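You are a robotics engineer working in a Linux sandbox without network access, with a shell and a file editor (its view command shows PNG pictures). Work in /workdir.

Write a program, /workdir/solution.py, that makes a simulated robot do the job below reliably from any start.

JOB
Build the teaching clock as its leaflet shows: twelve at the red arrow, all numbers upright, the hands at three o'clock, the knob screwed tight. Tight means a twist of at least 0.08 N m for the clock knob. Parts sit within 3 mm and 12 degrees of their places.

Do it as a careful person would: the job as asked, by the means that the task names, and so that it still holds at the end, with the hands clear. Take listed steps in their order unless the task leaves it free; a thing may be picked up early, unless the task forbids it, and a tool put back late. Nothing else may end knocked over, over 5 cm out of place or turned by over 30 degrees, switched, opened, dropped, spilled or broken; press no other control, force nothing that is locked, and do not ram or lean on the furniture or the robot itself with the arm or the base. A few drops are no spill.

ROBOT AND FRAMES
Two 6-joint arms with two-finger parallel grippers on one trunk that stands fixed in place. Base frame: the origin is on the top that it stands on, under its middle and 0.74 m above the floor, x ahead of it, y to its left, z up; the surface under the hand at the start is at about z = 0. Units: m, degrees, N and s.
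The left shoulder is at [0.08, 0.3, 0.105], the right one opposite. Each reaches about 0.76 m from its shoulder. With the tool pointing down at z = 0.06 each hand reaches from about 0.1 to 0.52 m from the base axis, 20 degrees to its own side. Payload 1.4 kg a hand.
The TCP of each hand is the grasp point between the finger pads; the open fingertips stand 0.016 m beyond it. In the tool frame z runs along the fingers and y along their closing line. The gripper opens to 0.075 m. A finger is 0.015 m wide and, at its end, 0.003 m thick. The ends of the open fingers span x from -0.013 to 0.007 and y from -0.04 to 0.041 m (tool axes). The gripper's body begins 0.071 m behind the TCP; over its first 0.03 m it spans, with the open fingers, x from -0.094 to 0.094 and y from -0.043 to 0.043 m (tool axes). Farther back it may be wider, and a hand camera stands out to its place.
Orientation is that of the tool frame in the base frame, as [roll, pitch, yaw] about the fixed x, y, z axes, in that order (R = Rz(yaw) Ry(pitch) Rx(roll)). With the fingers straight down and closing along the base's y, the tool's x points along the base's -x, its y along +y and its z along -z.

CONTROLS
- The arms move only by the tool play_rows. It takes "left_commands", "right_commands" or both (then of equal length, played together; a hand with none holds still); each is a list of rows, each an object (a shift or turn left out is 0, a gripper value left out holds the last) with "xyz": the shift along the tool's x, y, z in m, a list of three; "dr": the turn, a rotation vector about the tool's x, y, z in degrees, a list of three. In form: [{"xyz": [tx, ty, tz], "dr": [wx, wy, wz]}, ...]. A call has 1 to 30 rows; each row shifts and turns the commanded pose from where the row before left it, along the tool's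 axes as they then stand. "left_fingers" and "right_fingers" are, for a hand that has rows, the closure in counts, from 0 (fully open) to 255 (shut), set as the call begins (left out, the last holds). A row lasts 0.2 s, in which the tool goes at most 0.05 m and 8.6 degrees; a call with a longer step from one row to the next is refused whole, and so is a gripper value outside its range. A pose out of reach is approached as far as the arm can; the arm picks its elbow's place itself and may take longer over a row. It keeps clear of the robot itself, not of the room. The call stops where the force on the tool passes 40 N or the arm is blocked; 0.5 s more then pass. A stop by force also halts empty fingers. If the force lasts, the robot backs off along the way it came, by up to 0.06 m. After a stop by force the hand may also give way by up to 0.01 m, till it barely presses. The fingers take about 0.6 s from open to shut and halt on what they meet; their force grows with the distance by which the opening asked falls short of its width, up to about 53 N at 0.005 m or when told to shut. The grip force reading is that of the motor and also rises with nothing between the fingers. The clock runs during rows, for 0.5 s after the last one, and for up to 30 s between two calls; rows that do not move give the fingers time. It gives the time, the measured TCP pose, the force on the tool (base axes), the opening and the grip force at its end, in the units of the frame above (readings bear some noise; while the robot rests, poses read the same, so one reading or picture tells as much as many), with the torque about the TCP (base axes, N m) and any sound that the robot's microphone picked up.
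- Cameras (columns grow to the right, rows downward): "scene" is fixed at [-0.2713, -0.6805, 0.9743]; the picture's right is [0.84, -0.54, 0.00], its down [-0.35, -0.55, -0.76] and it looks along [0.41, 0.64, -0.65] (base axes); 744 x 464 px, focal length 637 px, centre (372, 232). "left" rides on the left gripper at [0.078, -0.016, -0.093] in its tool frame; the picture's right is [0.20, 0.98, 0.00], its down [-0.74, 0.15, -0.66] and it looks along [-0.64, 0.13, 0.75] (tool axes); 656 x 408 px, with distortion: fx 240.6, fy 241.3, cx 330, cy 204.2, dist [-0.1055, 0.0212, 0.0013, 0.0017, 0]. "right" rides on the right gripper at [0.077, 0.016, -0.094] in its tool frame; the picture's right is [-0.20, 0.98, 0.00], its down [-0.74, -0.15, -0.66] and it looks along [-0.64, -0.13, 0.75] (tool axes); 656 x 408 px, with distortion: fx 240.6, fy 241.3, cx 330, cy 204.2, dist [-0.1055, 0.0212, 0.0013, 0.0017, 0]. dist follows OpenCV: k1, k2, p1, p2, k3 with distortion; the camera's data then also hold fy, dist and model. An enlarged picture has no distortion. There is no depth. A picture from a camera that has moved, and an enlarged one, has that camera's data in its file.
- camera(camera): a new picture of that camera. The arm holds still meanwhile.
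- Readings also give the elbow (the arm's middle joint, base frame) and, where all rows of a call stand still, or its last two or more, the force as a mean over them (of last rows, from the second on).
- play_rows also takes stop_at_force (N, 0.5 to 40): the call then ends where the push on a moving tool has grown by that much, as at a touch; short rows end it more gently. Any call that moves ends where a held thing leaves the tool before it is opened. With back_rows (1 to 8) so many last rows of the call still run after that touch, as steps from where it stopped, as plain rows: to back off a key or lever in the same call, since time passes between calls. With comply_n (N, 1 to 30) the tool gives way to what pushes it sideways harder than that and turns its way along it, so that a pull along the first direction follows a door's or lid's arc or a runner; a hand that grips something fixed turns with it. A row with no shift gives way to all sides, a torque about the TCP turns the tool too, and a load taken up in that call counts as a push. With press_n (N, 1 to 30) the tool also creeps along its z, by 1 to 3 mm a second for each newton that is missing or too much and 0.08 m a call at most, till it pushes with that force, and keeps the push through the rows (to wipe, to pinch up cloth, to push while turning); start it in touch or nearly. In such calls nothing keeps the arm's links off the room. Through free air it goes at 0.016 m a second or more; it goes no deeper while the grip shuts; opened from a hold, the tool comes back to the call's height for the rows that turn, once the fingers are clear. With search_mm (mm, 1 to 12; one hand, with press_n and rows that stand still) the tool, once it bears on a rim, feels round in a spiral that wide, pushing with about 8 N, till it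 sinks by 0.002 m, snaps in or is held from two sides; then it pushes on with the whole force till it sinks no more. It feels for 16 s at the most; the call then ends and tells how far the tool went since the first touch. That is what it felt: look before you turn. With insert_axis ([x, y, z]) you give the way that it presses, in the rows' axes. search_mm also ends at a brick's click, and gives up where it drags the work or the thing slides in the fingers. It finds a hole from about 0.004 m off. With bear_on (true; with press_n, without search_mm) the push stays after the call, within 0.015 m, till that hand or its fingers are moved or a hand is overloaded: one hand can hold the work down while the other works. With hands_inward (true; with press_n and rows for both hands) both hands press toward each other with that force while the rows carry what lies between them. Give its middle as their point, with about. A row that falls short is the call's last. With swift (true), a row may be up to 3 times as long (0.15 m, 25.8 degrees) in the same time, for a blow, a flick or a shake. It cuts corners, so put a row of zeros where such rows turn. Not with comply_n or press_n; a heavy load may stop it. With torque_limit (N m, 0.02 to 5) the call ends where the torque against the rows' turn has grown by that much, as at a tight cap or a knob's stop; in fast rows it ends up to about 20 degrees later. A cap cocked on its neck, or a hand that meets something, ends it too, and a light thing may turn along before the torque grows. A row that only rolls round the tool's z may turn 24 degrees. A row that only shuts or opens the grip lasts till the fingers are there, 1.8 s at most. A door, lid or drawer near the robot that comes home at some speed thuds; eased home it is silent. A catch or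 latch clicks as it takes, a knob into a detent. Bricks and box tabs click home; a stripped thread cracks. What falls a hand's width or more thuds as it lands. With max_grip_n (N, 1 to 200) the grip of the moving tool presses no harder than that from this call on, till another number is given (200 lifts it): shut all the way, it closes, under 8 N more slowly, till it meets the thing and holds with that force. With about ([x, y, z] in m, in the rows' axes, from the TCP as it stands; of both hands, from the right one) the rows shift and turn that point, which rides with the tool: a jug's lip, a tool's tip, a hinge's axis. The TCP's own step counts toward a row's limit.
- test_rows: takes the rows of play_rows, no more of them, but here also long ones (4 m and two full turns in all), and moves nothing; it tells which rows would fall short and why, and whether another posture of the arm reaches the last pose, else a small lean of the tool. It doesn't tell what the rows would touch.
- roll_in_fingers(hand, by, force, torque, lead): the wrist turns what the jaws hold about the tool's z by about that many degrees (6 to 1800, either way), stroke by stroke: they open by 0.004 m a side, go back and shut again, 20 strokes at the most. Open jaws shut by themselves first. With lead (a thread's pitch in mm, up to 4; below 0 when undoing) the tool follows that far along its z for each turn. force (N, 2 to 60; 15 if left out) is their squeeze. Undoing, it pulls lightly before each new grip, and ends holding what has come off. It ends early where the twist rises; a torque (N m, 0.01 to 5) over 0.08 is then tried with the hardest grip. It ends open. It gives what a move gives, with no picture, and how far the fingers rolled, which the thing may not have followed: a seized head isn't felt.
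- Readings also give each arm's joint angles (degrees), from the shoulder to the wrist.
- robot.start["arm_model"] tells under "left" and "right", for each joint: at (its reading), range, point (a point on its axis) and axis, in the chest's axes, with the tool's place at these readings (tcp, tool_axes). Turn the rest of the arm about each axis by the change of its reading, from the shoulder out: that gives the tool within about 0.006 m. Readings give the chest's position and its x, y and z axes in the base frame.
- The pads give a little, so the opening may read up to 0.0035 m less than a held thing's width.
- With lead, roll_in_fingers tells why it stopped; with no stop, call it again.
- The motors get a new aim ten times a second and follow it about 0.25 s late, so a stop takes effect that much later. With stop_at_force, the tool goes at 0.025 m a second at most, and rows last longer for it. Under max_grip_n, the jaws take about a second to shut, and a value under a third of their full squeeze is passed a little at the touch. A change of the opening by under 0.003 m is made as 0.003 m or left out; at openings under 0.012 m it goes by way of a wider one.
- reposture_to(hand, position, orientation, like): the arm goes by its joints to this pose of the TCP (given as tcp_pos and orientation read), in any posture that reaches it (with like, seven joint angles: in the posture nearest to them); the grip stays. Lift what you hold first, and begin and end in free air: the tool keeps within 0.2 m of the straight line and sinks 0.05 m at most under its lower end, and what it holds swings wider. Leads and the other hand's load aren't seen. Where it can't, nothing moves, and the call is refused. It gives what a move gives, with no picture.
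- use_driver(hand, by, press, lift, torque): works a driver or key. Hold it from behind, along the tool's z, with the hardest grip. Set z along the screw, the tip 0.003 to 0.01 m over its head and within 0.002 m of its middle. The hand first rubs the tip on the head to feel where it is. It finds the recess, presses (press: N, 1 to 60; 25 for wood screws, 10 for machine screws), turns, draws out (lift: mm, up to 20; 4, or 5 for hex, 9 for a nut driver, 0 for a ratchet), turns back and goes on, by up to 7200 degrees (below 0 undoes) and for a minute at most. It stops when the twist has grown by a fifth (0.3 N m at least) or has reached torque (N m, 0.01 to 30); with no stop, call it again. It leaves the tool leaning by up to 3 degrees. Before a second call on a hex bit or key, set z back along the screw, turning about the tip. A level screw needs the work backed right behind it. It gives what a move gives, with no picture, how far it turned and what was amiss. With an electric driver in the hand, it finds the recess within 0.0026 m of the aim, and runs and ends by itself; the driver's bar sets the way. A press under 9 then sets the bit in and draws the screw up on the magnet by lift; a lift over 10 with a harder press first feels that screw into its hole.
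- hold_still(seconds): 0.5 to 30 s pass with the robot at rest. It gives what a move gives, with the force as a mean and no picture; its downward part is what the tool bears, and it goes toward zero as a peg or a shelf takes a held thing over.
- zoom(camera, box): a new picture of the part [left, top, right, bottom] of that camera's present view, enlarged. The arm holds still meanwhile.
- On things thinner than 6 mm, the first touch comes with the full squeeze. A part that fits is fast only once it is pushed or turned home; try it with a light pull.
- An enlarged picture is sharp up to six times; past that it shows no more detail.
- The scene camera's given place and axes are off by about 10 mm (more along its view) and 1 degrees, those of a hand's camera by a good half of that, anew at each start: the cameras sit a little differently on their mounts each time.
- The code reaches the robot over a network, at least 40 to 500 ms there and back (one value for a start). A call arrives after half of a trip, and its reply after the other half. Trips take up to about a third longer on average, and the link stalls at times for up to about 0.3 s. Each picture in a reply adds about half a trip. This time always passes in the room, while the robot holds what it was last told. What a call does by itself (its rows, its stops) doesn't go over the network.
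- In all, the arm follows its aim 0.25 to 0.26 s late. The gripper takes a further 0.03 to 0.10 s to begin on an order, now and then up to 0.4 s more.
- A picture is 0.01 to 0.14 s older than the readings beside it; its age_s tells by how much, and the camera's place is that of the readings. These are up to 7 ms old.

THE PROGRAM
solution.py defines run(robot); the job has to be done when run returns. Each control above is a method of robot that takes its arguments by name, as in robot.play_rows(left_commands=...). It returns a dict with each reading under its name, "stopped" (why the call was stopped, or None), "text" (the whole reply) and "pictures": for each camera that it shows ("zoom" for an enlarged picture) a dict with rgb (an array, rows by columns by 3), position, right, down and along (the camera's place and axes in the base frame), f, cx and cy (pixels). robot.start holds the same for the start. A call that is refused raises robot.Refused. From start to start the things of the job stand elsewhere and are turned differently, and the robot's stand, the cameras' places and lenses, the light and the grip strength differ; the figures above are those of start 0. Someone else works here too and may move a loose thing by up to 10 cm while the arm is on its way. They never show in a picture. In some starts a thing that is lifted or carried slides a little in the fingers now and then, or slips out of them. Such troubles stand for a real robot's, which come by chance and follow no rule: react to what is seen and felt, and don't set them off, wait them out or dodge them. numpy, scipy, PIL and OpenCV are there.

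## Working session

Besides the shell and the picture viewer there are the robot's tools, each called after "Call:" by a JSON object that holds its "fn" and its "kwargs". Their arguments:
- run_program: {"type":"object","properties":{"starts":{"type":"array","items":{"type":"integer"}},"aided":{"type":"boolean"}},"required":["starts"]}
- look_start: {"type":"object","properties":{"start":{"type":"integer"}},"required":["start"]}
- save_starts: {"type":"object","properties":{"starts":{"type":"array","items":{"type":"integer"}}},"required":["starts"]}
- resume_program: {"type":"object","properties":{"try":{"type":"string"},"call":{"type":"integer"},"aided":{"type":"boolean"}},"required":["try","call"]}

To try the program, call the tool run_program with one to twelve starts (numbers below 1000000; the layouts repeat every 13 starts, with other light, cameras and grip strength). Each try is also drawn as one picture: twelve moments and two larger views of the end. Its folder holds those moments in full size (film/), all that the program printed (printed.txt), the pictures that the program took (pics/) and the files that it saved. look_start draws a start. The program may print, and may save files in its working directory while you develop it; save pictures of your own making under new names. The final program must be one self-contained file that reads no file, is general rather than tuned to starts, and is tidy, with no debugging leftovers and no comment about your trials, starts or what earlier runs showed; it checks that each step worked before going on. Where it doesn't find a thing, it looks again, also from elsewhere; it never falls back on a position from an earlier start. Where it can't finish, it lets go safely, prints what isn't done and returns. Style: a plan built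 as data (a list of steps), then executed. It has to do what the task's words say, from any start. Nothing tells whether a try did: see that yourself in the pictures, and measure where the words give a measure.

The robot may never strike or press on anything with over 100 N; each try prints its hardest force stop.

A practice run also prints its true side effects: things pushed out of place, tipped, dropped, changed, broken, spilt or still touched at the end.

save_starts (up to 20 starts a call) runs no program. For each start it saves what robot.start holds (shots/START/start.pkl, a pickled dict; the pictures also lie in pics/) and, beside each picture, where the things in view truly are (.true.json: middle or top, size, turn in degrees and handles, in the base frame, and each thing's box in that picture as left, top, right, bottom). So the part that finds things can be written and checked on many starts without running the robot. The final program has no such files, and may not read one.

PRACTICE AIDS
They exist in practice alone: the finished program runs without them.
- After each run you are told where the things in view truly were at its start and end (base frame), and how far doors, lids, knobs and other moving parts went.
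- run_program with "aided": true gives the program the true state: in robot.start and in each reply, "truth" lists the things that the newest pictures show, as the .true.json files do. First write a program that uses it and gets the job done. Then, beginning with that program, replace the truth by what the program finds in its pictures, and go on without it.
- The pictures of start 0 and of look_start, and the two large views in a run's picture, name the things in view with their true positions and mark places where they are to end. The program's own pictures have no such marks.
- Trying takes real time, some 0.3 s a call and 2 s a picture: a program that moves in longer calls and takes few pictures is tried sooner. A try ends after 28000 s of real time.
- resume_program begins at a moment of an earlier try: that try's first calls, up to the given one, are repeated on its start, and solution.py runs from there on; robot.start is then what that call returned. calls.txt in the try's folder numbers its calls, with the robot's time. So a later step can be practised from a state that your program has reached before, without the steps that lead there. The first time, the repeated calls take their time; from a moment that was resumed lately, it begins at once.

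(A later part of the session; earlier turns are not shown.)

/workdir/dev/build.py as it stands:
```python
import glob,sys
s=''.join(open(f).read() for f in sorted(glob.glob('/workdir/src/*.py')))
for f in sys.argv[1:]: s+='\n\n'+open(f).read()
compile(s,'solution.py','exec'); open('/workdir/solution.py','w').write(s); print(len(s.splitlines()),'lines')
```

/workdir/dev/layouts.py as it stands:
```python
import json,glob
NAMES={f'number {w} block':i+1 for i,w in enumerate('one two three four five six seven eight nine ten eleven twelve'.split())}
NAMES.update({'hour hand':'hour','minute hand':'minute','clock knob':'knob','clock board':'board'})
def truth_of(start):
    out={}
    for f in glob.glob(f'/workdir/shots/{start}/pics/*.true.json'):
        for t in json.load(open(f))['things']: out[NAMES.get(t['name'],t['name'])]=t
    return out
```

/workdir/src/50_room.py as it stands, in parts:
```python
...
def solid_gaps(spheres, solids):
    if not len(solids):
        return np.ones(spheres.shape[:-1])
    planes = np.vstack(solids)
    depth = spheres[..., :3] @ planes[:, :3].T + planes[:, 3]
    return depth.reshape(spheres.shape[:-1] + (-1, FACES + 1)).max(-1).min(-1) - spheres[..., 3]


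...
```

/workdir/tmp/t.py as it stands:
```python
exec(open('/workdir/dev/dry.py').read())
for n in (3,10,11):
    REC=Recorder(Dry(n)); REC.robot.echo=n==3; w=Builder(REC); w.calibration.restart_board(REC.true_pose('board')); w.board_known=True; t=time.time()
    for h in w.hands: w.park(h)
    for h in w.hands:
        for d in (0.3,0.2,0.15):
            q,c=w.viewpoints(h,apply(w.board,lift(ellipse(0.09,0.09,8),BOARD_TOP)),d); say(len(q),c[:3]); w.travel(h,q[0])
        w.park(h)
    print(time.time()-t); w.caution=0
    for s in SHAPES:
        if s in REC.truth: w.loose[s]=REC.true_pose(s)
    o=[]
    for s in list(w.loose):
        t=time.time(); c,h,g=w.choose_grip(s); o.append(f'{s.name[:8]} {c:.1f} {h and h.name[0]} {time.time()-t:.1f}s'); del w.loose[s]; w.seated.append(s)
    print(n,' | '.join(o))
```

```bash
cd /workdir; cat src/60_hand.py src/65_planner.py src/70_grips.py
```

```text
# ---------------------------------------------------------------------------
# One arm with its gripper and camera
# ---------------------------------------------------------------------------

ROW_SHIFT, ROW_TURN, MAX_ROWS = 0.04, 7.5 * RAD, 30
JOINT_MARGIN = 3 * RAD
MIN_BEND = 30 * RAD


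class Trouble(Exception):
    """A step did not go as planned."""


def usable(q):
    return (joint_margin(q) > JOINT_MARGIN) & (q[..., 2] > MIN_BEND)


def between(a, b, count):
    return a + (b - a) * np.linspace(0, 1, count + 1)[:, None]


def joint_path(corners, pitch=RAD):
    legs = [between(a, b, int(abs(b - a).max() / pitch) + 1)[1:] for a, b in zip(corners, corners[1:])]
    return np.vstack([corners[0]] + legs)


def straight(start, end, count=24):
    """Poses along the straight line between two poses."""
    share = np.linspace(0, 1, count + 1)[:, None]
    turned = Rotation.from_rotvec(share * rotvec(end[:3, :3] @ start[:3, :3].T)).as_matrix()
    return frame(turned @ start[:3, :3], between(start[:3, 3], end[:3, 3], count))


def rows_through(poses, pace):
    """Rows that lead along the poses, each at most pace times the longest allowed."""
    steps = step_of(inv(poses[:-1]) @ poses[1:])
    effort = np.maximum(norm(steps[:, :3]) / ROW_SHIFT, norm(steps[:, 3:]) / ROW_TURN) / pace
    spent = np.concatenate([[0], np.cumsum(effort + 1e-9)])
    marks = np.interp(np.linspace(0, spent[-1], int(spent[-1]) + 2), spent, np.arange(len(poses)))
    index = np.minimum(marks.astype(int), len(steps) - 1)
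    stops = poses[index] @ nudge(steps[index] * (marks - index)[:, None])
    return [{"xyz": step[:3].tolist(), "dr": (step[3:] / RAD).tolist()}
            for step in step_of(inv(stops[:-1]) @ stops[1:])]


class Camera:
    """Takes enlarged pictures of given places and keeps their colours true."""

    def __init__(self, robot, name, calibration):
        self.robot, self.name, self.calibration = robot, name, calibration
        self.lens = robot.start["pictures"][name]
        self.balance = white_balance(View(self.lens))

    def raw_pixels(self, local):
        x = local[..., :2] / np.maximum(local[..., 2:], 0.01)
        k1, k2 = self.lens.get("dist", (0, 0))[:2]
        r2 = np.minimum((x ** 2).sum(-1, keepdims=True), 4)
        return self.lens["f"] * x * (1 + k1 * r2 + k2 * r2 ** 2) + (self.lens["cx"], self.lens["cy"])

    def in_sight(self, local, border=0.0):
        size = np.array(self.lens["rgb"].shape[1::-1])
        return (abs(self.raw_pixels(local) / size - 0.5) < 0.5 - border).all(-1) & (local[..., 2] > 0.03)

    def snap(self, points=None):
        size = np.array(self.lens["rgb"].shape[1::-1])
        middle, share = size / 2, 1.0
        if points is not None:
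            uv = np.clip(self.raw_pixels(apply(inv(self.eye), points)), 0, size)
            middle, share = (uv.min(0) + uv.max(0)) / 2, np.clip((np.ptp(uv, axis=0) / size).max(), 1 / 6, 1)
        half = share * size / 2
        middle = np.clip(middle, half, size - half)
        reply = self.robot.zoom(camera=self.name, box=[int(round(v)) for v in (*(middle - half), *(middle + half))])
        view = View(reply["pictures"]["zoom"], self.balance)
        view.camera = self
        self.place(view)
        return view


class SceneCamera(Camera):
    def __init__(self, robot, calibration):
        super().__init__(robot, "scene", calibration)
        self.given = View(self.lens).given
        self.grip = np.eye(4)

    @property
    def eye(self):
        return self.given @ nudge(self.calibration.errors("scene"))

    def anchor_pose(self, view, state=None):
        return self.given @ nudge(self.calibration.errors("scene", state))

    def place(self, view):
        view.pose = self.eye


class Hand(Camera):
    def __init__(self, robot, side, calibration):
        super().__init__(robot, side, calibration)
        self.read(robot.start)
        self.aim = self.reading
        self.mount = inv(self.reading) @ View(self.lens).given
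        self.grip = inv(self.mount)
        self.fingers_known = False
        self.load = None

    def read(self, reply):
        self.reply = reply
        angles = Rotation.from_euler("xyz", reply[f"{self.name}_orientation"], degrees=True)
        self.reading = frame(angles.as_matrix(), reply[f"{self.name}_tcp_pos"])
        self.q = inverse(self.name, self.reading)
        if np.isnan(self.q).any():
            self.q = np.delete(reply[f"{self.name}_joint angles"], 2) * RAD
        self.opening = reply[f"{self.name}_grip_width"]
        self.force = np.array(reply[f"{self.name}_ft_force"])

    def real(self, q):
        return true_tool(self.name, q, self.calibration.errors(self.name))

    def solve(self, T):
        return readings_for(self.name, T, self.calibration.errors(self.name))

    @property
    def pose(self):
        return self.real(self.q)

    @property
    def eye(self):
        return self.pose @ inv(self.grip)

    def anchor_pose(self, view, state=None):
        return true_tool(self.name, view.q, self.calibration.errors(self.name, state))

    def place(self, view):
        if not hasattr(view, "q"):
            q = inverse(self.name, view.given @ inv(self.mount))
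            view.q = self.q = self.q if np.isnan(q).any() else q
            view.opening = self.opening
        view.pose = self.real(view.q) @ inv(self.grip)

    def body(self, q, opening=None):
        """Balls of the arm's links, and of the gripper, at readings q."""
        errors = self.calibration.errors(self.name)
        frames = [foot_error(self.name, errors) @ T for T in links(self.name, bent(q, errors))]
        arm = np.concatenate([placed(T, local) for T, local in zip(frames, LINK_BALLS)], -2)
        tool = frames[-1] @ nudge(errors[15:])
        return arm, placed(tool, hand_balls(self.opening if opening is None else opening)), tool

    def play(self, rows, opening=None, **options):
        """Plays the rows and tells why they were stopped, if they were."""
        if opening is not None:
            options[f"{self.name}_fingers"] = int(round(255 * (1 - np.clip(opening / FULL_OPENING, 0, 1))))
        for first in range(0, len(rows), MAX_ROWS):
            part = rows[first:first + MAX_ROWS]
            self.read(self.robot.play_rows(**{f"{self.name}_commands": part}, **options))
            if self.reply["stopped"]:
                self.aim = self.reading
                return self.reply["stopped"]
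            for row in part:
                self.aim = self.aim @ nudge(np.concatenate([row["xyz"], np.multiply(row["dr"], RAD)]))
        return None

    def wait(self, count, **options):
        return self.play([{"xyz": [0, 0, 0], "dr": [0, 0, 0]}] * count, **options)

    def follow(self, corners, pace=1.0, **options):
        """Goes by joint lines through the corners, in free air."""
        poses = forward(self.name, joint_path(corners))
        poses[0] = self.aim
        stopped = self.play(rows_through(poses, pace), **options)
        self.aim = self.reading
        return stopped

    def shift(self, change, pace=0.4, **options):
        """Moves straight, by a change of the true pose in the base frame."""
        here = self.pose
        step = inv(here) @ change @ here
        wanted = self.solve(here @ step)
        if joint_margin(wanted) > 0:
            step = inv(forward(self.name, self.q)) @ forward(self.name, wanted)
        return self.play(rows_through(straight(self.aim, self.aim @ step), pace), **options)

    def rise(self, height, **options):
        return self.shift(flat(0, 0, 0, height), **options)

    def approach(self, T, **options):
        return self.shift(T @ inv(self.pose), **options)

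    def settle(self, T, tolerance=0.0006, tries=3):
        """Corrects the arm's trailing until the readings show it at T."""
        for _ in range(tries):
            miss = step_of(inv(self.pose) @ T)
            if norm(miss[:3]) < tolerance and norm(miss[3:]) < 12 * tolerance:
                return
            if self.approach(T):
                raise Trouble(f"the {self.name} arm was stopped: {self.reply['stopped']}")


# ---------------------------------------------------------------------------
# Paths that touch nothing
# ---------------------------------------------------------------------------

SAFE = np.array([0.03, 0.02, 0.03])  # to the room, to the robot itself, to things on the table
JOINT_COST = np.array([1.5, 1.3, 1.0, 0.6, 0.6, 0.5])


def load_balls(shape):
    """Balls that fill a part, in its own frame."""
    radius = min(shape.height / 2, 0.006)
    rim = shape.rim[::5] - (radius - shape.rounding) * shape.normals[::5]
    return lift(np.vstack([lift(rim, z) for z in {radius, shape.height - radius}]), radius + 0.001)


class Space:
    """The free space of one arm, as things stand."""

    def __init__(self, hand, other, room, solids, opening=None, load=None):
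        self.hand, self.room, self.solids, self.opening = hand, room, solids, opening
        self.load = np.zeros((0, 4)) if load is None else load
        self.fixed = np.vstack([MAST_BALLS[:12], foot_balls(other.name)])
        self.other = np.vstack(other.body(other.q)[:2])

    def gaps(self, q, ignore_other=False):
        """Least distances to the room, to the robot itself and to the table with its things."""
        valid = np.isfinite(q).all(-1)
        arm, grip, tool = self.hand.body(np.nan_to_num(q), self.opening)
        grip = np.concatenate([grip, placed(tool, self.load)], -2)
        every = np.concatenate([arm[..., 1:, :], grip], -2)
        foot = foot_balls(self.hand.name)
        own = np.concatenate([np.broadcast_to(foot, arm.shape[:-2] + foot.shape), arm[..., :9, :]], -2)
        robot = self.fixed if ignore_other else np.vstack([self.fixed, self.other])
        to_robot = np.minimum(gaps(every, robot).min(-1), gaps(grip, own).min(-1) + 0.008)
        to_low = every[..., 2] - every[..., 3]
        low = to_low < 0.11
        to_low[low] = np.minimum(to_low[low], solid_gaps(every[low], self.solids))
        found = np.stack([self.room.gaps(every).min(-1), to_robot, to_low.min(-1)], -1)
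        return np.where(valid[..., None], found, -1.0)

    def is_free(self, q, share=1.0):
        return usable(q) & (self.gaps(q) > share * SAFE).all(-1)

    def waypoints(self, q):
        """Postures above this one and drawn in toward the arm's foot."""
        hand = self.hand
        T = hand.real(q)
        inward = unit(lift((mount_of(hand.name) - T[:3, 3])[:2], 0))
        moves = [(0, 0.03), (0, 0.06), (0.03, 0.04), (0.08, 0.06), (0.15, 0.08), (0.08, 0.0), (-0.06, 0.05)]
        near = hand.solve(np.array([shifted(T, *(back * inward + (0, 0, up))) for back, up in moves]))
        raised = q + RAD * np.array([(0, -10, 0, 0, 0, 0), (0, -15, 0, 15, 0, 0), (0, -30, 15, 5, 0, 0)])
        drawn = np.array([(q[0], shoulder * RAD, elbow * RAD, 80 * RAD, np.pi / 2, q[5])
                          for shoulder, elbow in ((-15, 105), (5, 75))])
        return np.vstack([near, raised, drawn])

    def path(self, start, goal, random):
        """Corners of a free joint path, or None. Near its ends it may be as tight as they are."""
        ends = np.array([start, goal])
        end_gaps = self.gaps(ends) - 0.002
        end_points = forward(self.hand.name, ends)[:, :3, 3]

        def clear(q, share):
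            away = norm(forward(self.hand.name, q)[:, None, :3, 3] - end_points)
            allowed = end_gaps + np.maximum(away - 0.01, 0)[..., None] * (0.05, 0.05, 0.25)
            return (self.gaps(q) >= np.minimum(allowed.min(1), share * SAFE)).all(-1)

        extra = np.vstack([self.waypoints(start), self.waypoints(goal)])
        for share, count in ((1.0, 0), (1.0, 60), (0.5, 200)):
            nodes = np.vstack([extra, travel_postures(random, count, ends)])
            nodes = nodes[usable(nodes)]
            nodes = np.vstack([ends, nodes[clear(nodes, share)]])
            cost = (abs(nodes[:, None] - nodes) * JOINT_COST).max(-1) + 0.15
            checked = set()
            for _ in range(150):
                before = dijkstra(cost, indices=1, return_predecessors=True)[1]
                if before[0] < 0:
                    break
                route = [0]
                while route[-1] != 1:
                    route.append(before[route[-1]])
                for a, b in zip(route, route[1:]):
                    if (a, b) not in checked and not clear(joint_path(nodes[[a, b]], 2 * RAD), share).all():
                        cost[a, b] = cost[b, a] = np.inf
                        break
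                    checked.add((a, b))
                else:
                    return nodes[route]
        return None


def travel_postures(random, count, ends):
    """Random postures with the hand high and pointing more or less down."""
    low, high = ends.min(0), ends.max(0)
    q = random.uniform((low[0] - 0.5, -0.6, 0.8, 0.6, 1.2, low[5] - 0.5),
                       (high[0] + 0.5, 0.9, 2.3, 1.5, 1.95, high[5] + 0.5), (count, 6))
    return q[abs(q[:, 1:4].sum(1) - 2.8) < 0.7]


# ---------------------------------------------------------------------------
# Ways to hold a part
# ---------------------------------------------------------------------------

PAD = np.array([-0.003, 0.0, 0.011])
TIP_CORNERS = np.array([(0.0032, 0, FINGER_END), (-0.0083, 0, FINGER_END), (-0.0285, 0, -0.01)])
LEANS = RAD * np.array([0, 10, -10, 20, -20, 28, 35, 42])
HOVER = 0.035
GRIP_PLAY, RELEASE_PLAY = 0.016, 0.007


class Grip:
    """A pose of the tool in a part's frame, the width that it closes on, and how much it is disliked."""

    def __init__(self, pose, width, cost):
        self.pose, self.width, self.cost = pose, width, cost


def closing_lines(shape):
    """Where on the part the fingers can close, along which direction, and at what cost."""
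    outline = shape.outlines[0]
    if shape is KNOB or shape.is_round:
        return [((0, 0), angle * RAD, 0.0) for angle in range(0, 180, 15)]
    if shape not in BLOCKS:
        return [((0, 0), angle * RAD, abs(angle) / 100) for angle in (-30, -15, 0, 15, 30)]
    if len(outline) > 8:
        return [((0, 0), np.pi / 2, 0.0), ((0, 0), 0.0, 0.8)]
    return [((0, 0), np.arctan2(y, x), 0.0) for x, y in edge_normals(outline)[:len(outline) // 2]]


def grip_at(point, yaw, lean, lowest, pad=PAD):
    """The tool's pose with its pads over point and the fingers' ends at the height lowest."""
    T = tool_pose((0, 0, 0), yaw, lean)
    return shifted(T, *(point - apply(T, pad)[:2]), lowest - apply(T, TIP_CORNERS)[:, 2].min())


def grips_of(shape):
    lowest = 0.013 if shape in BLOCKS else 0.0045 if shape is KNOB else 0.0025
    pad = PAD * (0.3, 1, 1) if shape is KNOB else PAD
    return [Grip(grip_at(np.array(point), angle + side, lean, lowest, pad), np.ptp(shape.outlines[0] @ heading(angle)),
                 cost + (lean / (22 * RAD)) ** 2)
            for point, angle, cost in closing_lines(shape) for side in (np.pi / 2, -np.pi / 2) for lean in LEANS]


def posture_cost(space, poses):
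    """How awkward it is to work at each of these tool poses from above; infinite where it can't be done."""
    q = space.hand.solve(poses)
    above = space.hand.solve(flat(0, 0, 0, HOVER) @ poses)
    cost = np.full(len(poses), np.inf)
    good = usable(q) & usable(above) & (abs(q - above).max(-1) < 0.7)
    if good.any():
        q, above = q[good], above[good]
        gap = np.minimum(space.gaps(q, ignore_other=True), space.gaps(above, ignore_other=True))
        least, ample = np.array([0.006, 0.004, 0.0005]), np.array([0.04, 0.025, 0.005])
        tight = np.clip((ample - gap) / (ample - least), 0, None)
        cramped = np.clip(1 - np.minimum(joint_margin(q), joint_margin(above)) / (12 * RAD), 0, 1)
        stretched = np.clip((55 * RAD - above[:, 2]) / (25 * RAD), 0, 1)
        cost[good] = np.where((tight < 1).all(-1), tight ** 2 @ (4, 3, 2) + cramped + stretched, np.inf)
    return cost
```

```bash
cd /workdir; cat src/80_job.py src/85_skills.py dev/rec.py dev/exp1.py dev/dry.py
```

```text
# ---------------------------------------------------------------------------
# The work place: what is known of it, and looking
# ---------------------------------------------------------------------------

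def cube(centre, half):
    return centre + prism(box(half, half), -half / 2, half / 2)


class Workshop:
    def __init__(self, robot):
        self.robot = robot
        self.random = np.random.default_rng(0)
        self.calibration = Calibration()
        self.hands = [Hand(robot, side, self.calibration) for side in SIDES]
        self.scene = SceneCamera(robot, self.calibration)
        self.room = Room()
        self.loose = {}
        self.seated = []
        self.board_known = False
        self.caution = 0.03

    @property
    def board(self):
        return self.calibration.board

    def other(self, hand):
        return self.hands[hand is self.hands[0]]

    def places(self):
        return {**self.loose, **{shape: self.board @ shape.seat for shape in self.seated}}

    def space(self, hand, opening=None, without=None, carrying=True):
        solids = board_solids(self.board) if self.board_known else []
        solids += [standing_solid(apply(T, piece)) for shape, T in self.places().items() if shape is not without
                   for piece in shape.pieces]
        if self.caution:
            solids.append(solid(np.array([(0, 0, 0.04 + self.caution)]), np.array([(0, 0, 1)])))
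        load = placed(hand.load[1], load_balls(hand.load[0])) if hand.load and carrying else None
        return Space(hand, self.other(hand), self.room, solids, opening, load)

    def travel(self, hand, q, opening=None):
        widest = max(hand.opening, opening or 0)
        corners = self.space(hand, widest).path(hand.q, q, self.random)
        if corners is None:
            raise Trouble(f"no free way for the {hand.name} arm")
        stopped = hand.follow(corners, opening=opening)
        if stopped:
            raise Trouble(f"the {hand.name} arm was stopped: {stopped}")

    def park(self, hand):
        """Folds the arm up, turned away from the other one if there is room."""
        turrets = RAD * np.array([-60, -45, -75, -30, -15, 0, -90, 15, 30, 45])
        q = np.array([(turret, -12 * RAD, 105 * RAD, 75 * RAD, np.pi / 2, 0) for turret in turrets])
        gap = np.minimum(self.space(hand).gaps(q)[:, :2], 0.07).min(1)
        best = q[np.argmax(gap - 0.001 * np.arange(len(q)))]
        if abs(hand.q - best).max() > 5 * RAD:
            self.travel(hand, best)

    def snap(self, camera, points=None):
        """A picture, with everything that the robot and its loads cover marked as hidden."""
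        view = camera.snap(points)
        view.hide_balls(MAST_BALLS)
        for hand in self.hands:
            arm, grip, tool = hand.body(hand.q)
            view.hide_balls(np.vstack([arm, foot_balls(hand.name)]))
            if hand is camera:
                for piece in finger_pieces(hand.opening):
                    view.hide(apply(tool, piece))
                view.hide_balls(grip[:len(HAND_BALLS) - 4])
            else:
                view.hide_balls(grip)
        view.hidden = cv2.dilate(view.hidden, np.ones((5, 5), np.uint8))
        return view

    def without(self, view, shapes):
        """The view with these parts, where they are thought to be, marked as hidden too."""
        masked = copy.copy(view)
        masked.hidden = view.hidden.copy()
        places = self.places()
        places.update({hand.load[0]: hand.pose @ hand.load[1] for hand in self.hands if hand.load})
        for shape in shapes:
            for piece in shape.pieces if shape in places else []:
                masked.hide(apply(places[shape], piece + 0.001 * unit(piece - piece.mean(0))))
        return masked

    def fit_board(self, view, guess, reach):
        reaches = [r for r in (0.025, 0.015, 0.01, 0.006, 0.004, 0.002, 0.001, 0.0007) if r <= reach]
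        empty = [number for number, shape in enumerate(BLOCKS, 1) if shape not in self.seated]
        T = inv(view.pose) @ guess
        prior = near_pose(T, 0.01 + reach, 2 * RAD + 2 * reach)
        fit = fit_pose(self.without(view, SHAPES), board_model(empty), T, reaches, prior)
        return fit if fit and fit.support > 0.55 and fit.count > 40 else None

    def see_board(self, view):
        """Locates the board in the view and learns from it; gives its fit, or None."""
        fit = None
        for reach in (0.004, 0.025) if self.board_known else ():
            fit = fit or self.fit_board(view, self.board, reach)
        for guess in [] if fit else spot_board(view):
            fit = self.fit_board(view, guess, 0.025)
        if fit:
            camera = view.camera
            if not self.board_known:
                self.calibration.restart_board(view.pose @ fit.pose)
            if not self.calibration.take(lambda state: camera.anchor_pose(view, state), fit, camera.grip):
                return None
            self.board_known = True
            camera.place(view)
        return fit

    def viewpoints(self, hand, points, distance, count=12000):
        """Free postures from which the hand's camera sees the points, the best first."""
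        middle = points.mean(0)
        offset = middle - mount_of(hand.name)
        turret = -SIDES[hand.name] * np.arctan2(offset[1], offset[0])
        q = self.random.uniform((turret - 0.8, -0.6, 0.6, 0.0, 0.8, -1.9), (turret + 0.8, 1.3, 2.5, 1.47, 2.35, 1.9),
                                (count, 6))
        tool = hand.real(q)
        eye = tool @ inv(hand.grip)
        local = np.einsum("nij,pj->npi", inv(eye), lift(points, 1.0))[..., :3]
        ray = middle - eye[:, :3, 3]
        centre = local.mean(1)
        cost = 3 * abs(np.log(norm(ray) / distance)) + 6 * (1 + unit(ray)[:, 2]) \
            + 4 * np.maximum(centre[:, 1] / norm(centre) + 0.2, 0) + 3 * (1 - hand.in_sight(local, 0.03).mean(1))
        fit = usable(q) & hand.in_sight(centre, 0.1) & (tool[:, 2, 2] < -0.5) & (tool[:, 2, 3] > 0.07)
        order = np.flatnonzero(fit)[np.argsort(cost[fit])][:250]
        order = order[self.space(hand, FULL_OPENING).is_free(q[order], 1.3)] if len(order) else order
        return q[order], cost[order]

    def learn_fingers(self, hand, views):
        fits = [find_fingers(view, inv(hand.mount), view.opening) for view in views]
        fits = [fit for fit in fits if fit and fit.support > 0.8]
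        if fits:
            hand.grip = nudge(np.median([step_of(fit.pose) for fit in fits], 0))
        return bool(fits)

    def calibrate(self, hand):
        """Finds the fingers in the hand's picture, then looks at the board from several sides."""
        visited = []
        for distance in (0.3, 0.25, 0.2, 0.17, 0.15, 0.2, 0.25, 0.3):
            if len(visited) == 5:
                break
            ring = apply(self.board, lift(ellipse(0.09, 0.09, 8), BOARD_TOP))
            q, cost = self.viewpoints(hand, ring, distance)
            if not len(q):
                continue
            for earlier in visited:
                cost = cost + 2.5 * np.exp(-(norm((q - earlier) * (1, 1, 1, 1.5, 1.5, 0.6)) / 0.7) ** 2)
            self.travel(hand, q[cost.argmin()], FULL_OPENING)
            if not hand.fingers_known:
                close = hand.snap(apply(hand.pose, prism(box(0.03, 0.065), -0.03, 0.03)))
                hand.fingers_known = self.learn_fingers(hand, [close])
            if hand.fingers_known and self.see_board(self.snap(hand, cube(self.board[:3, 3], 0.13))):
                visited.append(hand.q)
        if len(visited) < 2:
            raise Trouble(f"the {hand.name} camera could not be set by the board")

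    def see_part(self, view, shape):
        """Locates a loose part in the view, near where it was; tells whether that worked."""
        others = self.without(view, [s for s in SHAPES if s is not shape and s.colour == shape.colour])
        fit = track(others, shape, self.loose[shape], 0.008)
        if not fit or fit.support < (0.45 if shape is KNOB else 0.8):
            blobs = sorted(find_blobs(view, [shape.colour]), key=lambda b: norm(b.middle - self.loose[shape][:3, 3]))
            found = (recognise(view, blob, [s for s in SHAPES if s.colour == shape.colour]) for blob in blobs[:3])
            fit = next((best[2] for best in found if best and best[1] is shape), None)
        if fit:
            self.loose[shape] = view.pose @ fit.pose
        return bool(fit)

    def see_load(self, view, hand, reach=0.004):
        """Locates the part between the fingers; tells whether it is there."""
        shape, held = hand.load
        T = hand.grip @ held
        reaches = [r for r in (0.008, 0.004, 0.002, 0.001, 0.0007) if r <= reach]
        fit = fit_pose(view, shape.model, T, reaches, near_pose(T, 0.004, np.array([1.5, 1.5, 8]) * RAD), 12)
        if fit and fit.support > (0.35 if shape is KNOB else 0.6):
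            hand.load = shape, inv(hand.grip) @ fit.pose
            return fit
        return None


# ---------------------------------------------------------------------------
# Handling the parts
# ---------------------------------------------------------------------------

def levelled(T):
    return flat(T[0, 3], T[1, 3], yaw_of(T), T[2, 3])


class Builder(Workshop):
    def take_costs(self, hand, shape, T, grips, play):
        poses = T @ np.array([grip.pose for grip in grips])
        widths = np.round([grip.width for grip in grips], 3)
        cost = np.zeros(len(grips))
        for width in set(widths):
            same = widths == width
            cost[same] = posture_cost(self.space(hand, width + play, shape, carrying=False), poses[same])
        return cost

    def choose_grip(self, shape):
        grips = grips_of(shape)
        best = np.inf, None, None
        for hand in self.hands:
            cost = self.take_costs(hand, shape, self.loose[shape], grips, GRIP_PLAY) + [grip.cost for grip in grips]
            seat = self.take_costs(hand, shape, self.board @ shape.seat, grips, RELEASE_PLAY)
            cost += seat.reshape(-1, len(LEANS)).min(0)[np.arange(len(grips)) % len(LEANS)] if shape is KNOB else seat
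            if cost.min() < best[0]:
                best = cost.min(), hand, grips[cost.argmin()]
        return best

    def pick(self, hand, shape, grip):
        self.park(self.other(hand))
        before = self.loose[shape]
        self.travel(hand, hand.solve(shifted(before @ grip.pose, dz=HOVER)), min(grip.width + 0.03, FULL_OPENING))
        if not self.see_part(self.snap(hand, cube(apply(before, shape.middle), shape.radius + 0.02)), shape):
            raise Trouble(f"{shape.name} is not where it was")
        now = self.loose[shape]
        if shape is KNOB:
            now = self.loose[shape] = flat(*now[:2, 3], yaw_of(before), now[2, 3])
        goal = levelled(now) @ grip.pose
        hand.approach(shifted(goal, dz=shape.height - 0.004), opening=grip.width + GRIP_PLAY)
        hand.settle(shifted(goal, dz=shape.height - 0.008), 0.001)
        if not self.see_part(self.snap(hand, cube(apply(now, shape.middle), shape.radius + 0.008)), shape):
            raise Trouble(f"{shape.name} is not where it was")
        if shape is KNOB:
            self.loose[shape] = flat(*self.loose[shape][:2, 3], yaw_of(before), self.loose[shape][2, 3])
        goal = levelled(self.loose[shape]) @ grip.pose
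        hand.approach(goal, pace=0.25)
        hand.settle(goal, 0.001)
        hand.wait(4, opening=0.0)
        held = inv(hand.pose) @ self.loose[shape]
        hand.load = shape, shifted(held, dy=-held[1, 3])
        del self.loose[shape]
        hand.rise(HOVER)
        self.see_load(self.snap(hand, cube(apply(hand.pose @ hand.load[1], shape.middle), shape.radius + 0.008)), hand)

    def sight_seat(self, hand):
        """Looks at the held part and the board; gives the part's pose in the board's frame."""
        shape, held = hand.load
        view = self.snap(hand, cube((hand.pose @ held)[:3, 3], 0.065))
        if not self.see_load(view, hand):
            raise Trouble(f"{shape.name} is not in the fingers")
        fit = self.see_board(view)
        if not fit:
            raise Trouble("the board is not where it was")
        return inv(fit.pose) @ hand.grip @ hand.load[1]

    def align(self, hand, aim, tolerance):
        """Brings the held part to the pose aim in the board's frame, by eye."""
        for _ in range(5):
            now = self.sight_seat(hand)
            miss = step_of(inv(aim) @ now)
            goal = self.board @ aim @ inv(now) @ inv(self.board) @ hand.pose
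            if norm(miss[:2]) < tolerance and abs(miss[2]) < 0.002 and norm(miss[3:]) < 1.5 * RAD:
                break
            hand.approach(goal, pace=0.2)
            hand.settle(goal, 0.0004, 2)
        return goal

    def insert(self, hand):
        shape, held = hand.load
        seat = shape.seat
        if shape is KNOB:
            grips = grips_of(shape)
            lean = np.arccos(-(held @ np.eye(4))[2, 2])
            turns = np.array([self.board @ seat @ flat(0, 0, a) @ inv(held) for a in np.arange(24) * 15 * RAD])
            cost = posture_cost(self.space(hand, 0.04, carrying=False), turns) + abs(np.nan_to_num(hand.solve(turns)[:, 5]))
            seat = seat @ flat(0, 0, cost.argmin() * 15 * RAD)
        mouth = (BOARD_TOP if shape in BLOCKS else POST_TOP) - seat[2, 3]
        self.travel(hand, hand.solve(shifted(self.board @ seat @ inv(held), dz=mouth + 0.027)))
        now = self.sight_seat(hand)
        goal = self.board @ shifted(seat, dz=mouth + 0.003) @ inv(now) @ inv(self.board) @ hand.pose
        hand.approach(shifted(goal, dz=0.003), pace=0.25)
        hand.settle(goal, 0.0005)
        goal = self.align(hand, shifted(seat, dz=mouth + 0.003), 0.0005)
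        if shape is KNOB:
            return self.screw(hand, goal)
        hand.approach(shifted(goal, dz=-mouth - 0.004), pace=0.08)
        self.calibration.loosen_board(0.002, RAD)
        now = self.sight_seat(hand)
        hand.wait(3, opening=hand.opening + RELEASE_PLAY)
        hand.load = None
        self.seated.append(shape)
        hand.rise(HOVER + 0.01)
        view = self.snap(hand, cube((self.board @ seat)[:3, 3], 0.06))
        fit = self.see_board(view)
        return inv(fit.pose) @ track(view, shape, self.board @ seat, 0.004).pose
# ---- development recorder (not part of the final program)
import pickle, time, traceback, functools
np.set_printoptions(suppress=True, linewidth=220, precision=1)
NAMES={f'number {w} block':BLOCKS[i] for i,w in enumerate('one two three four five six seven eight nine ten eleven twelve'.split())}
NAMES.update({'hour hand':HOUR_HAND,'minute hand':MINUTE_HAND,'clock knob':KNOB,'clock board':'board'})
MM=np.array([1000,1000,1000,1/RAD,1/RAD,1/RAD])
class Recorder:
    def __init__(s,robot):
        s.robot=robot; s.start=robot.start; s.Refused=robot.Refused; s.log=[]; s.truth={}; s.note(robot.start); s.n=0; s.text=[]
    def note(s,r):
        for t in r.get('truth') or []: s.truth[NAMES.get(t['name'],t['name'])]=t
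    def true_pose(s,k):
        t=s.truth[k]; T=flat(*t['centre'][:2],t['yaw']*RAD)
        return T if k=='board' else T@flat(*-k.middle[:2])
    def __getattr__(s,name):
        f=getattr(s.robot,name)
        def call(**k):
            r=f(**k); s.note(r); s.n+=1
            d=dict(r); d['pictures']={c:{a:(cv2.imencode('.jpg',b,[1,98,cv2.IMWRITE_JPEG_SAMPLING_FACTOR,cv2.IMWRITE_JPEG_SAMPLING_FACTOR_444])[1] if 0 else b.shape) if a=='rgb' else b for a,b in p.items()} for c,p in (r.get('pictures') or {}).items()}
            s.log.append((name,k,d))
            if r.get('stopped'): say('STOPPED',r['stopped'])
            elif name!='zoom' and len(r.get('text',''))>0:
                extra=[l for l in r['text'].split('\n') if l.strip() and not l.startswith(('left_','right_','clock','chest','truth'))]
                if extra: say('TEXT',' / '.join(extra)[:300])
            return r
        return call
    def save(s):
        pickle.dump((s.start,s.log),open('log.pkl','wb')); open('trace.txt','w').write('\n'.join(s.text)+'\n')
REC=None
def say(*a):
    l=f'[{REC.n}] '+' '.join(str(round(float(x),2)) if isinstance(x,(float,np.floating)) else str(x) for x in a); REC.text.append(l)
    if getattr(REC.robot,'echo',0): print(l)
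def spy(cls,name,show):
    f=getattr(cls,name)
    @functools.wraps(f)
    def g(*a,**k):
        r=f(*a,**k)
        try: m=show(r,*a,**k)
        except Exception as e: m=('spy failed',repr(e))
        if m is not None: say(name,*m)
        return r
    setattr(cls,name,g)
spy(Workshop,'see_board',lambda r,w,v:(v.camera.name,None) if not r else (v.camera.name,'sup',r.support,r.count,'surprise',w.calibration.surprise,'board',w.calibration.errors('board')*[1000,1000,1/RAD]))
spy(Workshop,'see_load',lambda r,w,v,h,*a,**k:(None,) if not r else ('sup',r.support,'held',step_of(h.load[1]@frame(turn(1,np.pi)))*MM,'open',h.opening*1000))
spy(Workshop,'see_part',lambda r,w,v,s,*a:(s.name,r,step_of(w.loose[s])*MM if s in w.loose else None,REC.truth.get(s,{}).get('centre'),REC.truth.get(s,{}).get('yaw')))
spy(Workshop,'learn_fingers',lambda r,w,h,v:(h.name,r,step_of(h.mount@h.grip)*MM))
spy(Builder,'sight_seat',lambda r,w,h,*a:(step_of(inv(h.load[0].seat)@r)*MM,'F',h.force))
spy(Hand,'approach',lambda r,h,T,**k:(h.name,'miss',(h.pose[:3,3]-T[:3,3])*1000,rotvec(h.pose[:3,:3]@T[:3,:3].T)/RAD,'F',h.force))
spy(Hand,'follow',lambda r,h,c,**k:(h.name,len(c),'q',np.round(h.q/RAD),'miss',(h.pose[:3,3]-h.real(c[-1])[:3,3])*1000))
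def run(robot):
    global REC
    REC=Recorder(robot)
    try:
        w=Builder(REC)
        w.calibration.restart_board(REC.true_pose('board')); w.board_known=True
        for h in w.hands: w.park(h)
        w.see_board(w.snap(w.scene))
        for h in w.hands:
            w.calibrate(h); w.park(h)
        w.caution=0
        for s in SHAPES:
            if s in REC.truth: w.loose[s]=REC.true_pose(s)
        for s in SHAPES[:-1]:
            if s not in w.loose: say('no',s.name); continue
            cost,h,g=w.choose_grip(s); say('PART',s.name,cost,h and h.name,g and g.width,g and step_of(g.pose)*MM)
            if h is None: continue
            w.pick(h,s,g); r=w.insert(h); say('SEATED',s.name,step_of(inv(s.seat)@r)*MM,REC.truth[s]); 
    except Exception:
        say(traceback.format_exc()); print(REC.text[-1])
    REC.save()
# kinematic dry run, pictures are grey
import sys,pickle; src=open('/workdir/solution.py').read(); exec(compile(src,'solution.py','exec'))
exec(open('/workdir/dev/layouts.py').read().replace('NAMES','NM'))
class Dry:
    Refused=RuntimeError; echo=1
    def __init__(s,n):
        s.start=pickle.load(open(f'/workdir/shots/{n}/start.pkl','rb')); s.start['truth']=list(truth_of(n).values()); s.r=dict(s.start); s.r['pictures']={}; s.r['stopped']=None; s.r['text']=''
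    def play_rows(s,**k):
        for h in SIDES:
            T=frame(Rotation.from_euler('xyz',s.r[h+'_orientation'],degrees=True).as_matrix(),s.r[h+'_tcp_pos'])
            for row in k.get(h+'_commands',[]):
                assert norm(np.array(row['xyz']))<=0.05 and norm(np.array(row['dr']))<=8.6; T=T@nudge(np.r_[row['xyz'],np.array(row['dr'])*RAD])
            s.r[h+'_tcp_pos']=T[:3,3]; s.r[h+'_orientation']=Rotation.from_matrix(T[:3,:3]).as_euler('xyz',degrees=True)
            if h+'_fingers' in k: s.r[h+'_grip_width']=0.075*(1-k[h+'_fingers']/255)
        return dict(s.r)
```

```bash
cd /workdir; sed -i 's/spheres.shape\[:-1\] + (-1, FACES + 1)/spheres.shape[:-1] + (len(solids), FACES + 1)/' src/50_room.py; python dev/build.py dev/rec.py dev/exp1.py; time python tmp/t.py 2>&1 | tail -40; cat dev/layouts.py dev/lib.py
```

```text
1824 lines
[1] follow left 2 q [-60. -12. 105.  75.  90.  -0.] miss [-0. -0. -0.]
[2] follow right 2 q [-60. -12. 105.  75.  90.  -0.] miss [-0. -0.  0.]
[2] 208 [0.2 0.2 0.2]
[3] follow left 2 q [ 60.  11.  88.  83. 128. -59.] miss [-0. -0.  0.]
[3] 144 [0.7 0.8 0.9]
[5] follow left 3 q [ 10.  -9. 117.  50.  76. 106.] miss [ 0. -0. -0.]
[5] 132 [1.7 1.7 1.8]
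[7] follow left 3 q [  48.  -28.  140.   22.  110. -105.] miss [ 0. -0.  0.]
[8] follow left 2 q [-60. -12. 105.  75.  90.   0.] miss [ 0.  0. -0.]
[8] 204 [0.3 0.4 0.4]
[9] follow right 2 q [35. 37. 56. 60. 51. 79.] miss [ 0. -0.  0.]
[9] 161 [1.3 1.4 1.6]
[10] follow right 2 q [46. 41. 37. 72. 79. 92.] miss [ 0. -0.  0.]
[10] 163 [2.3 2.5 2.5]
[11] follow right 2 q [37. 17. 91. 48. 63. 98.] miss [-0.  0.  0.]
[12] follow right 2 q [-60. -12. 105.  75.  90.  -0.] miss [-0. -0. -0.]
0.420637845993042
3 block 1 3.3 l 0.0s | block 2 0.8 l 0.1s | block 3 0.8 l 0.0s | block 4 0.8 l 0.0s | block 5 1.2 l 0.0s | block 6 1.7 l 0.0s | block 7 0.8 l 0.1s | block 8 0.8 l 0.0s | block 9 0.8 l 0.0s | block 10 2.4 l 0.0s | block 11 0.8 l 0.0s | block 12 0.8 l 0.0s | hour han 3.4 l 0.0s | minute h 2.3 l 0.0s | knob 0.4 l 0.1s
0.32889890670776367
10 block 1 0.9 r 0.0s | block 2 1.6 l 0.1s | block 3 0.8 r 0.0s | block 4 2.0 l 0.0s | block 5 0.8 r 0.0s | block 7 0.8 l 0.1s | block 8 0.8 l 0.0s | block 9 0.8 l 0.0s | block 10 1.3 r 0.0s | block 11 0.8 l 0.0s | block 12 1.2 r 0.0s | hour han 2.5 l 0.0s | minute h 2.9 r 0.0s | knob 0.5 l 0.1s
0.3582606315612793
11 block 1 0.8 l 0.0s | block 2 0.8 l 0.1s | block 3 0.8 r 0.0s | block 4 0.8 l 0.0s | block 5 0.8 r 0.0s | block 6 3.2 r 0.0s | block 7 0.8 l 0.1s | block 8 0.8 l 0.0s | block 9 0.9 l 0.0s | block 10 4.1 l 0.0s | block 11 0.8 l 0.0s | block 12 0.9 l 0.0s | hour han 1.9 l 0.0s | minute h 2.1 l 0.0s | knob 0.4 l 0.1s
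import json,glob
NAMES={f'number {w} block':i+1 for i,w in enumerate('one two three four five six seven eight nine ten eleven twelve'.split())}
NAMES.update({'hour hand':'hour','minute hand':'minute','clock knob':'knob','clock board':'board'})
def truth_of(start):
    out={}
    for f in glob.glob(f'/workdir/shots/{start}/pics/*.true.json'):
        for t in json.load(open(f))['things']: out[NAMES.get(t['name'],t['name'])]=t
    return out
import glob,pickle,sys,json,time,os
for f in sorted(glob.glob('/workdir/src/*.py')): exec(compile(open(f).read(),f,'exec'))
sys.path.insert(0,'/workdir/tmp')
from mont import mont
np.set_printoptions(suppress=True,linewidth=200,precision=3)
def rpose(r,h): return frame(Rotation.from_euler('xyz',r[h+'_orientation'],degrees=True).as_matrix(), r[h+'_tcp_pos'])
exec(open('/workdir/dev/dbg.py').read())
exec(open('/workdir/dev/layouts.py').read())
def undist(p,k=1.0):
    if 'dist' not in p: return p
    K=np.array([[p['f'],0,p['cx']-.5],[0,p['fy'],p['cy']-.5],[0,0,1]]); K2=K.copy(); K2[1,1]=K2[0,0]=p['f']*k
    q=dict(p); q['rgb']=cv2.undistort(p['rgb'],K,p['dist'],None,K2); q['f']=p['f']*k; del q['dist']; return q
from scipy.optimize import least_squares
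real	0m3.406s
user	0m5.246s
sys	0m0.149s
```

Call:
{"fn": "run_program", "kwargs": {"starts": [3], "aided": true}}

```text
start 3: the program ran to its end; ended at 115 s after 68 calls; force stops 0; side effects: ck one is still touched; picture: runs/008_start3/film.png
truly, at the start (base frame, m): clock board middle [0.348, 0.153, 0.025], turned -71.0 degrees; number one block middle [0.35, -0.167, 0.013], turned 32.0 degrees; number two block middle [0.503, 0.379, 0.013], turned 62.0 degrees; number three block middle [0.146, -0.125, 0.013], turned -118.0 degrees; number four block middle [0.4, 0.374, 0.013], turned -76.0 degrees; number five block middle [0.11, 0.186, 0.013], turned 49.0 degrees; number six block middle [0.108, 0.051, 0.013], turned 69.0 degrees; number seven block middle [0.461, 0.524, 0.013], turned 18.0 degrees; number eight block middle [0.322, -0.058, 0.013], turned -173.0 degrees; number nine block middle [0.258, 0.422, 0.013], turned -54.0 degrees; number ten block middle [0.437, -0.114, 0.013], turned 178.0 degrees; number eleven block middle [0.306, 0.492, 0.013], turned -4.0 degrees; number twelve block middle [0.247, 0.613, 0.013], turned 98.0 degrees; hour hand middle [0.118, 0.407, 0.005], turned -105.0 degrees; minute hand middle [0.246, -0.132, 0.005], turned -68.0 degrees; clock knob middle [0.301, 0.351, 0.008], turned -59.0 degrees
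truly, at the end (base frame, m): clock board middle [0.272, 0.178, 0.025], turned -72.0 degrees; number one block middle [0.364, 0.159, 0.022], turned -72.0 degrees; number two block middle [0.503, 0.379, 0.013], turned 62.0 degrees; number three block middle [0.146, -0.125, 0.013], turned -118.0 degrees; number four block middle [0.4, 0.374, 0.013], turned -76.0 degrees; number five block middle [0.11, 0.186, 0.013], turned 49.0 degrees; number six block middle [0.108, 0.051, 0.013], turned 69.0 degrees; number seven block middle [0.461, 0.524, 0.013], turned 18.0 degrees; number eight block middle [0.322, -0.058, 0.013], turned -173.0 degrees; number nine block middle [0.258, 0.422, 0.013], turned -54.0 degrees; number ten block middle [0.437, -0.114, 0.013], turned 178.0 degrees; number eleven block middle [0.306, 0.492, 0.013], turned -4.0 degrees; number twelve block middle [0.247, 0.613, 0.013], turned 98.0 degrees; hour hand middle [0.118, 0.407, 0.005], turned -105.0 degrees; minute hand middle [0.246, -0.132, 0.005], turned -68.0 degrees; clock knob middle [0.301, 0.351, 0.008], turned -59.0 degrees
-0.1 -0.1] F [ 1.4 -1.4  0.6]
[59] see_load sup 0.87 held [  8.4   0.8  28.5 -12.9  27.  -51.6] open 26.2
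[59] see_board left sup 0.91 330 surprise 0.59 board [260.5 178.4 -71.9]
[59] sight_seat [ 0.6  0.9 13.1 -0.1  0.  -0.3] F [ 1.4 -1.4  0.6]
[60] TEXT left joints allow a turn about the tool's z of: [10.0, -230.0]
[60] approach left miss [ 0.5 -0.5 -0.1] [ 0.  -0.  -0.3] F [0.8 0.9 0.8]
[61] TEXT left joints allow a turn about the tool's z of: [10.0, -230.0]
[61] approach left miss [-1.   0.5 -0.1] [0.2 0.2 0.2] F [ 5.  -1.4  0.3]
[62] TEXT left joints allow a turn about the tool's z of: [10.0, -230.0]
[62] approach left miss [-0.6  0.6  0.2] [0.1 0.1 0.2] F [ 2.9  0.  -0.1]
[63] see_load sup 0.82 held [  8.4   0.9  28.5 -12.4  26.9 -50.5] open 26.2
[63] see_board left sup 0.92 339 surprise 0.29 board [260.5 178.5 -71.9]
[63] sight_seat [-0.6 -0.6 12.9 -0.5  0.2 -1. ] F [ 2.9  0.  -0.1]
[64] TEXT left joints allow a turn about the tool's z of: [10.0, -230.0]
[64] approach left miss [-0.5 -0.5  0.1] [ 0.2 -0.2 -0.2] F [ 5.4 -0.1 -0.7]
[65] TEXT left joints allow a turn about the tool's z of: [10.0, -230.0]
[65] approach left miss [0.5 0.5 0.2] [ 0.1 -0.2  0. ] F [-5.   1.3 -1.1]
[66] TEXT left joints allow a turn about the tool's z of: [10.0, -230.0]
[66] approach left miss [ 0.5 -0.7  0.9] [-0.1 -0.  -0.1] F [ 1.2 -0.9 -0.1]
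[67] TEXT left joints allow a turn about the tool's z of: [10.0, -230.0]
[67] approach left miss [-0.1 -0.1  0.4] [-0.2  0.  -0.1] F [0.7 0.  5.8]
[68] see_load None
[68] Traceback (most recent call last):
  File "solution.py", line 1821, in run
    w.pick(h,s,g); r=w.insert(h); say('SEATED',s.name,step_of(inv(s.seat)@r)*MM,REC.truth[s]);
                     ~~~~~~~~^^^
  File "solution.py", line 1743, in insert
    now = self.sight_seat(hand)
  File "solution.py", line 1789, in g
    r=f(*a,**k)
  File "solution.py", line 1705, in sight_seat
    raise Trouble(f"{shape.name} is not in the fingers")
<run_path>.Trouble: block 1 is not in the fingers

[68] Traceback (most recent call last):
  File "solution.py", line 1821, in run
    w.pick(h,s,g); r=w.insert(h); say('SEATED',s.name,step_of(inv(s.seat)@r)*MM,REC.truth[s]);
                     ~~~~~~~~^^^
  File "solution.py", line 1743, in insert
    now = self.sight_seat(hand)
  File "solution.py", line 1789, in g
    r=f(*a,**k)
  File "solution.py", line 1705, in sight_seat
    raise Trouble(f"{shape.name} is not in the fingers")
<run_path>.Trouble: block 1 is not in the fingers
```

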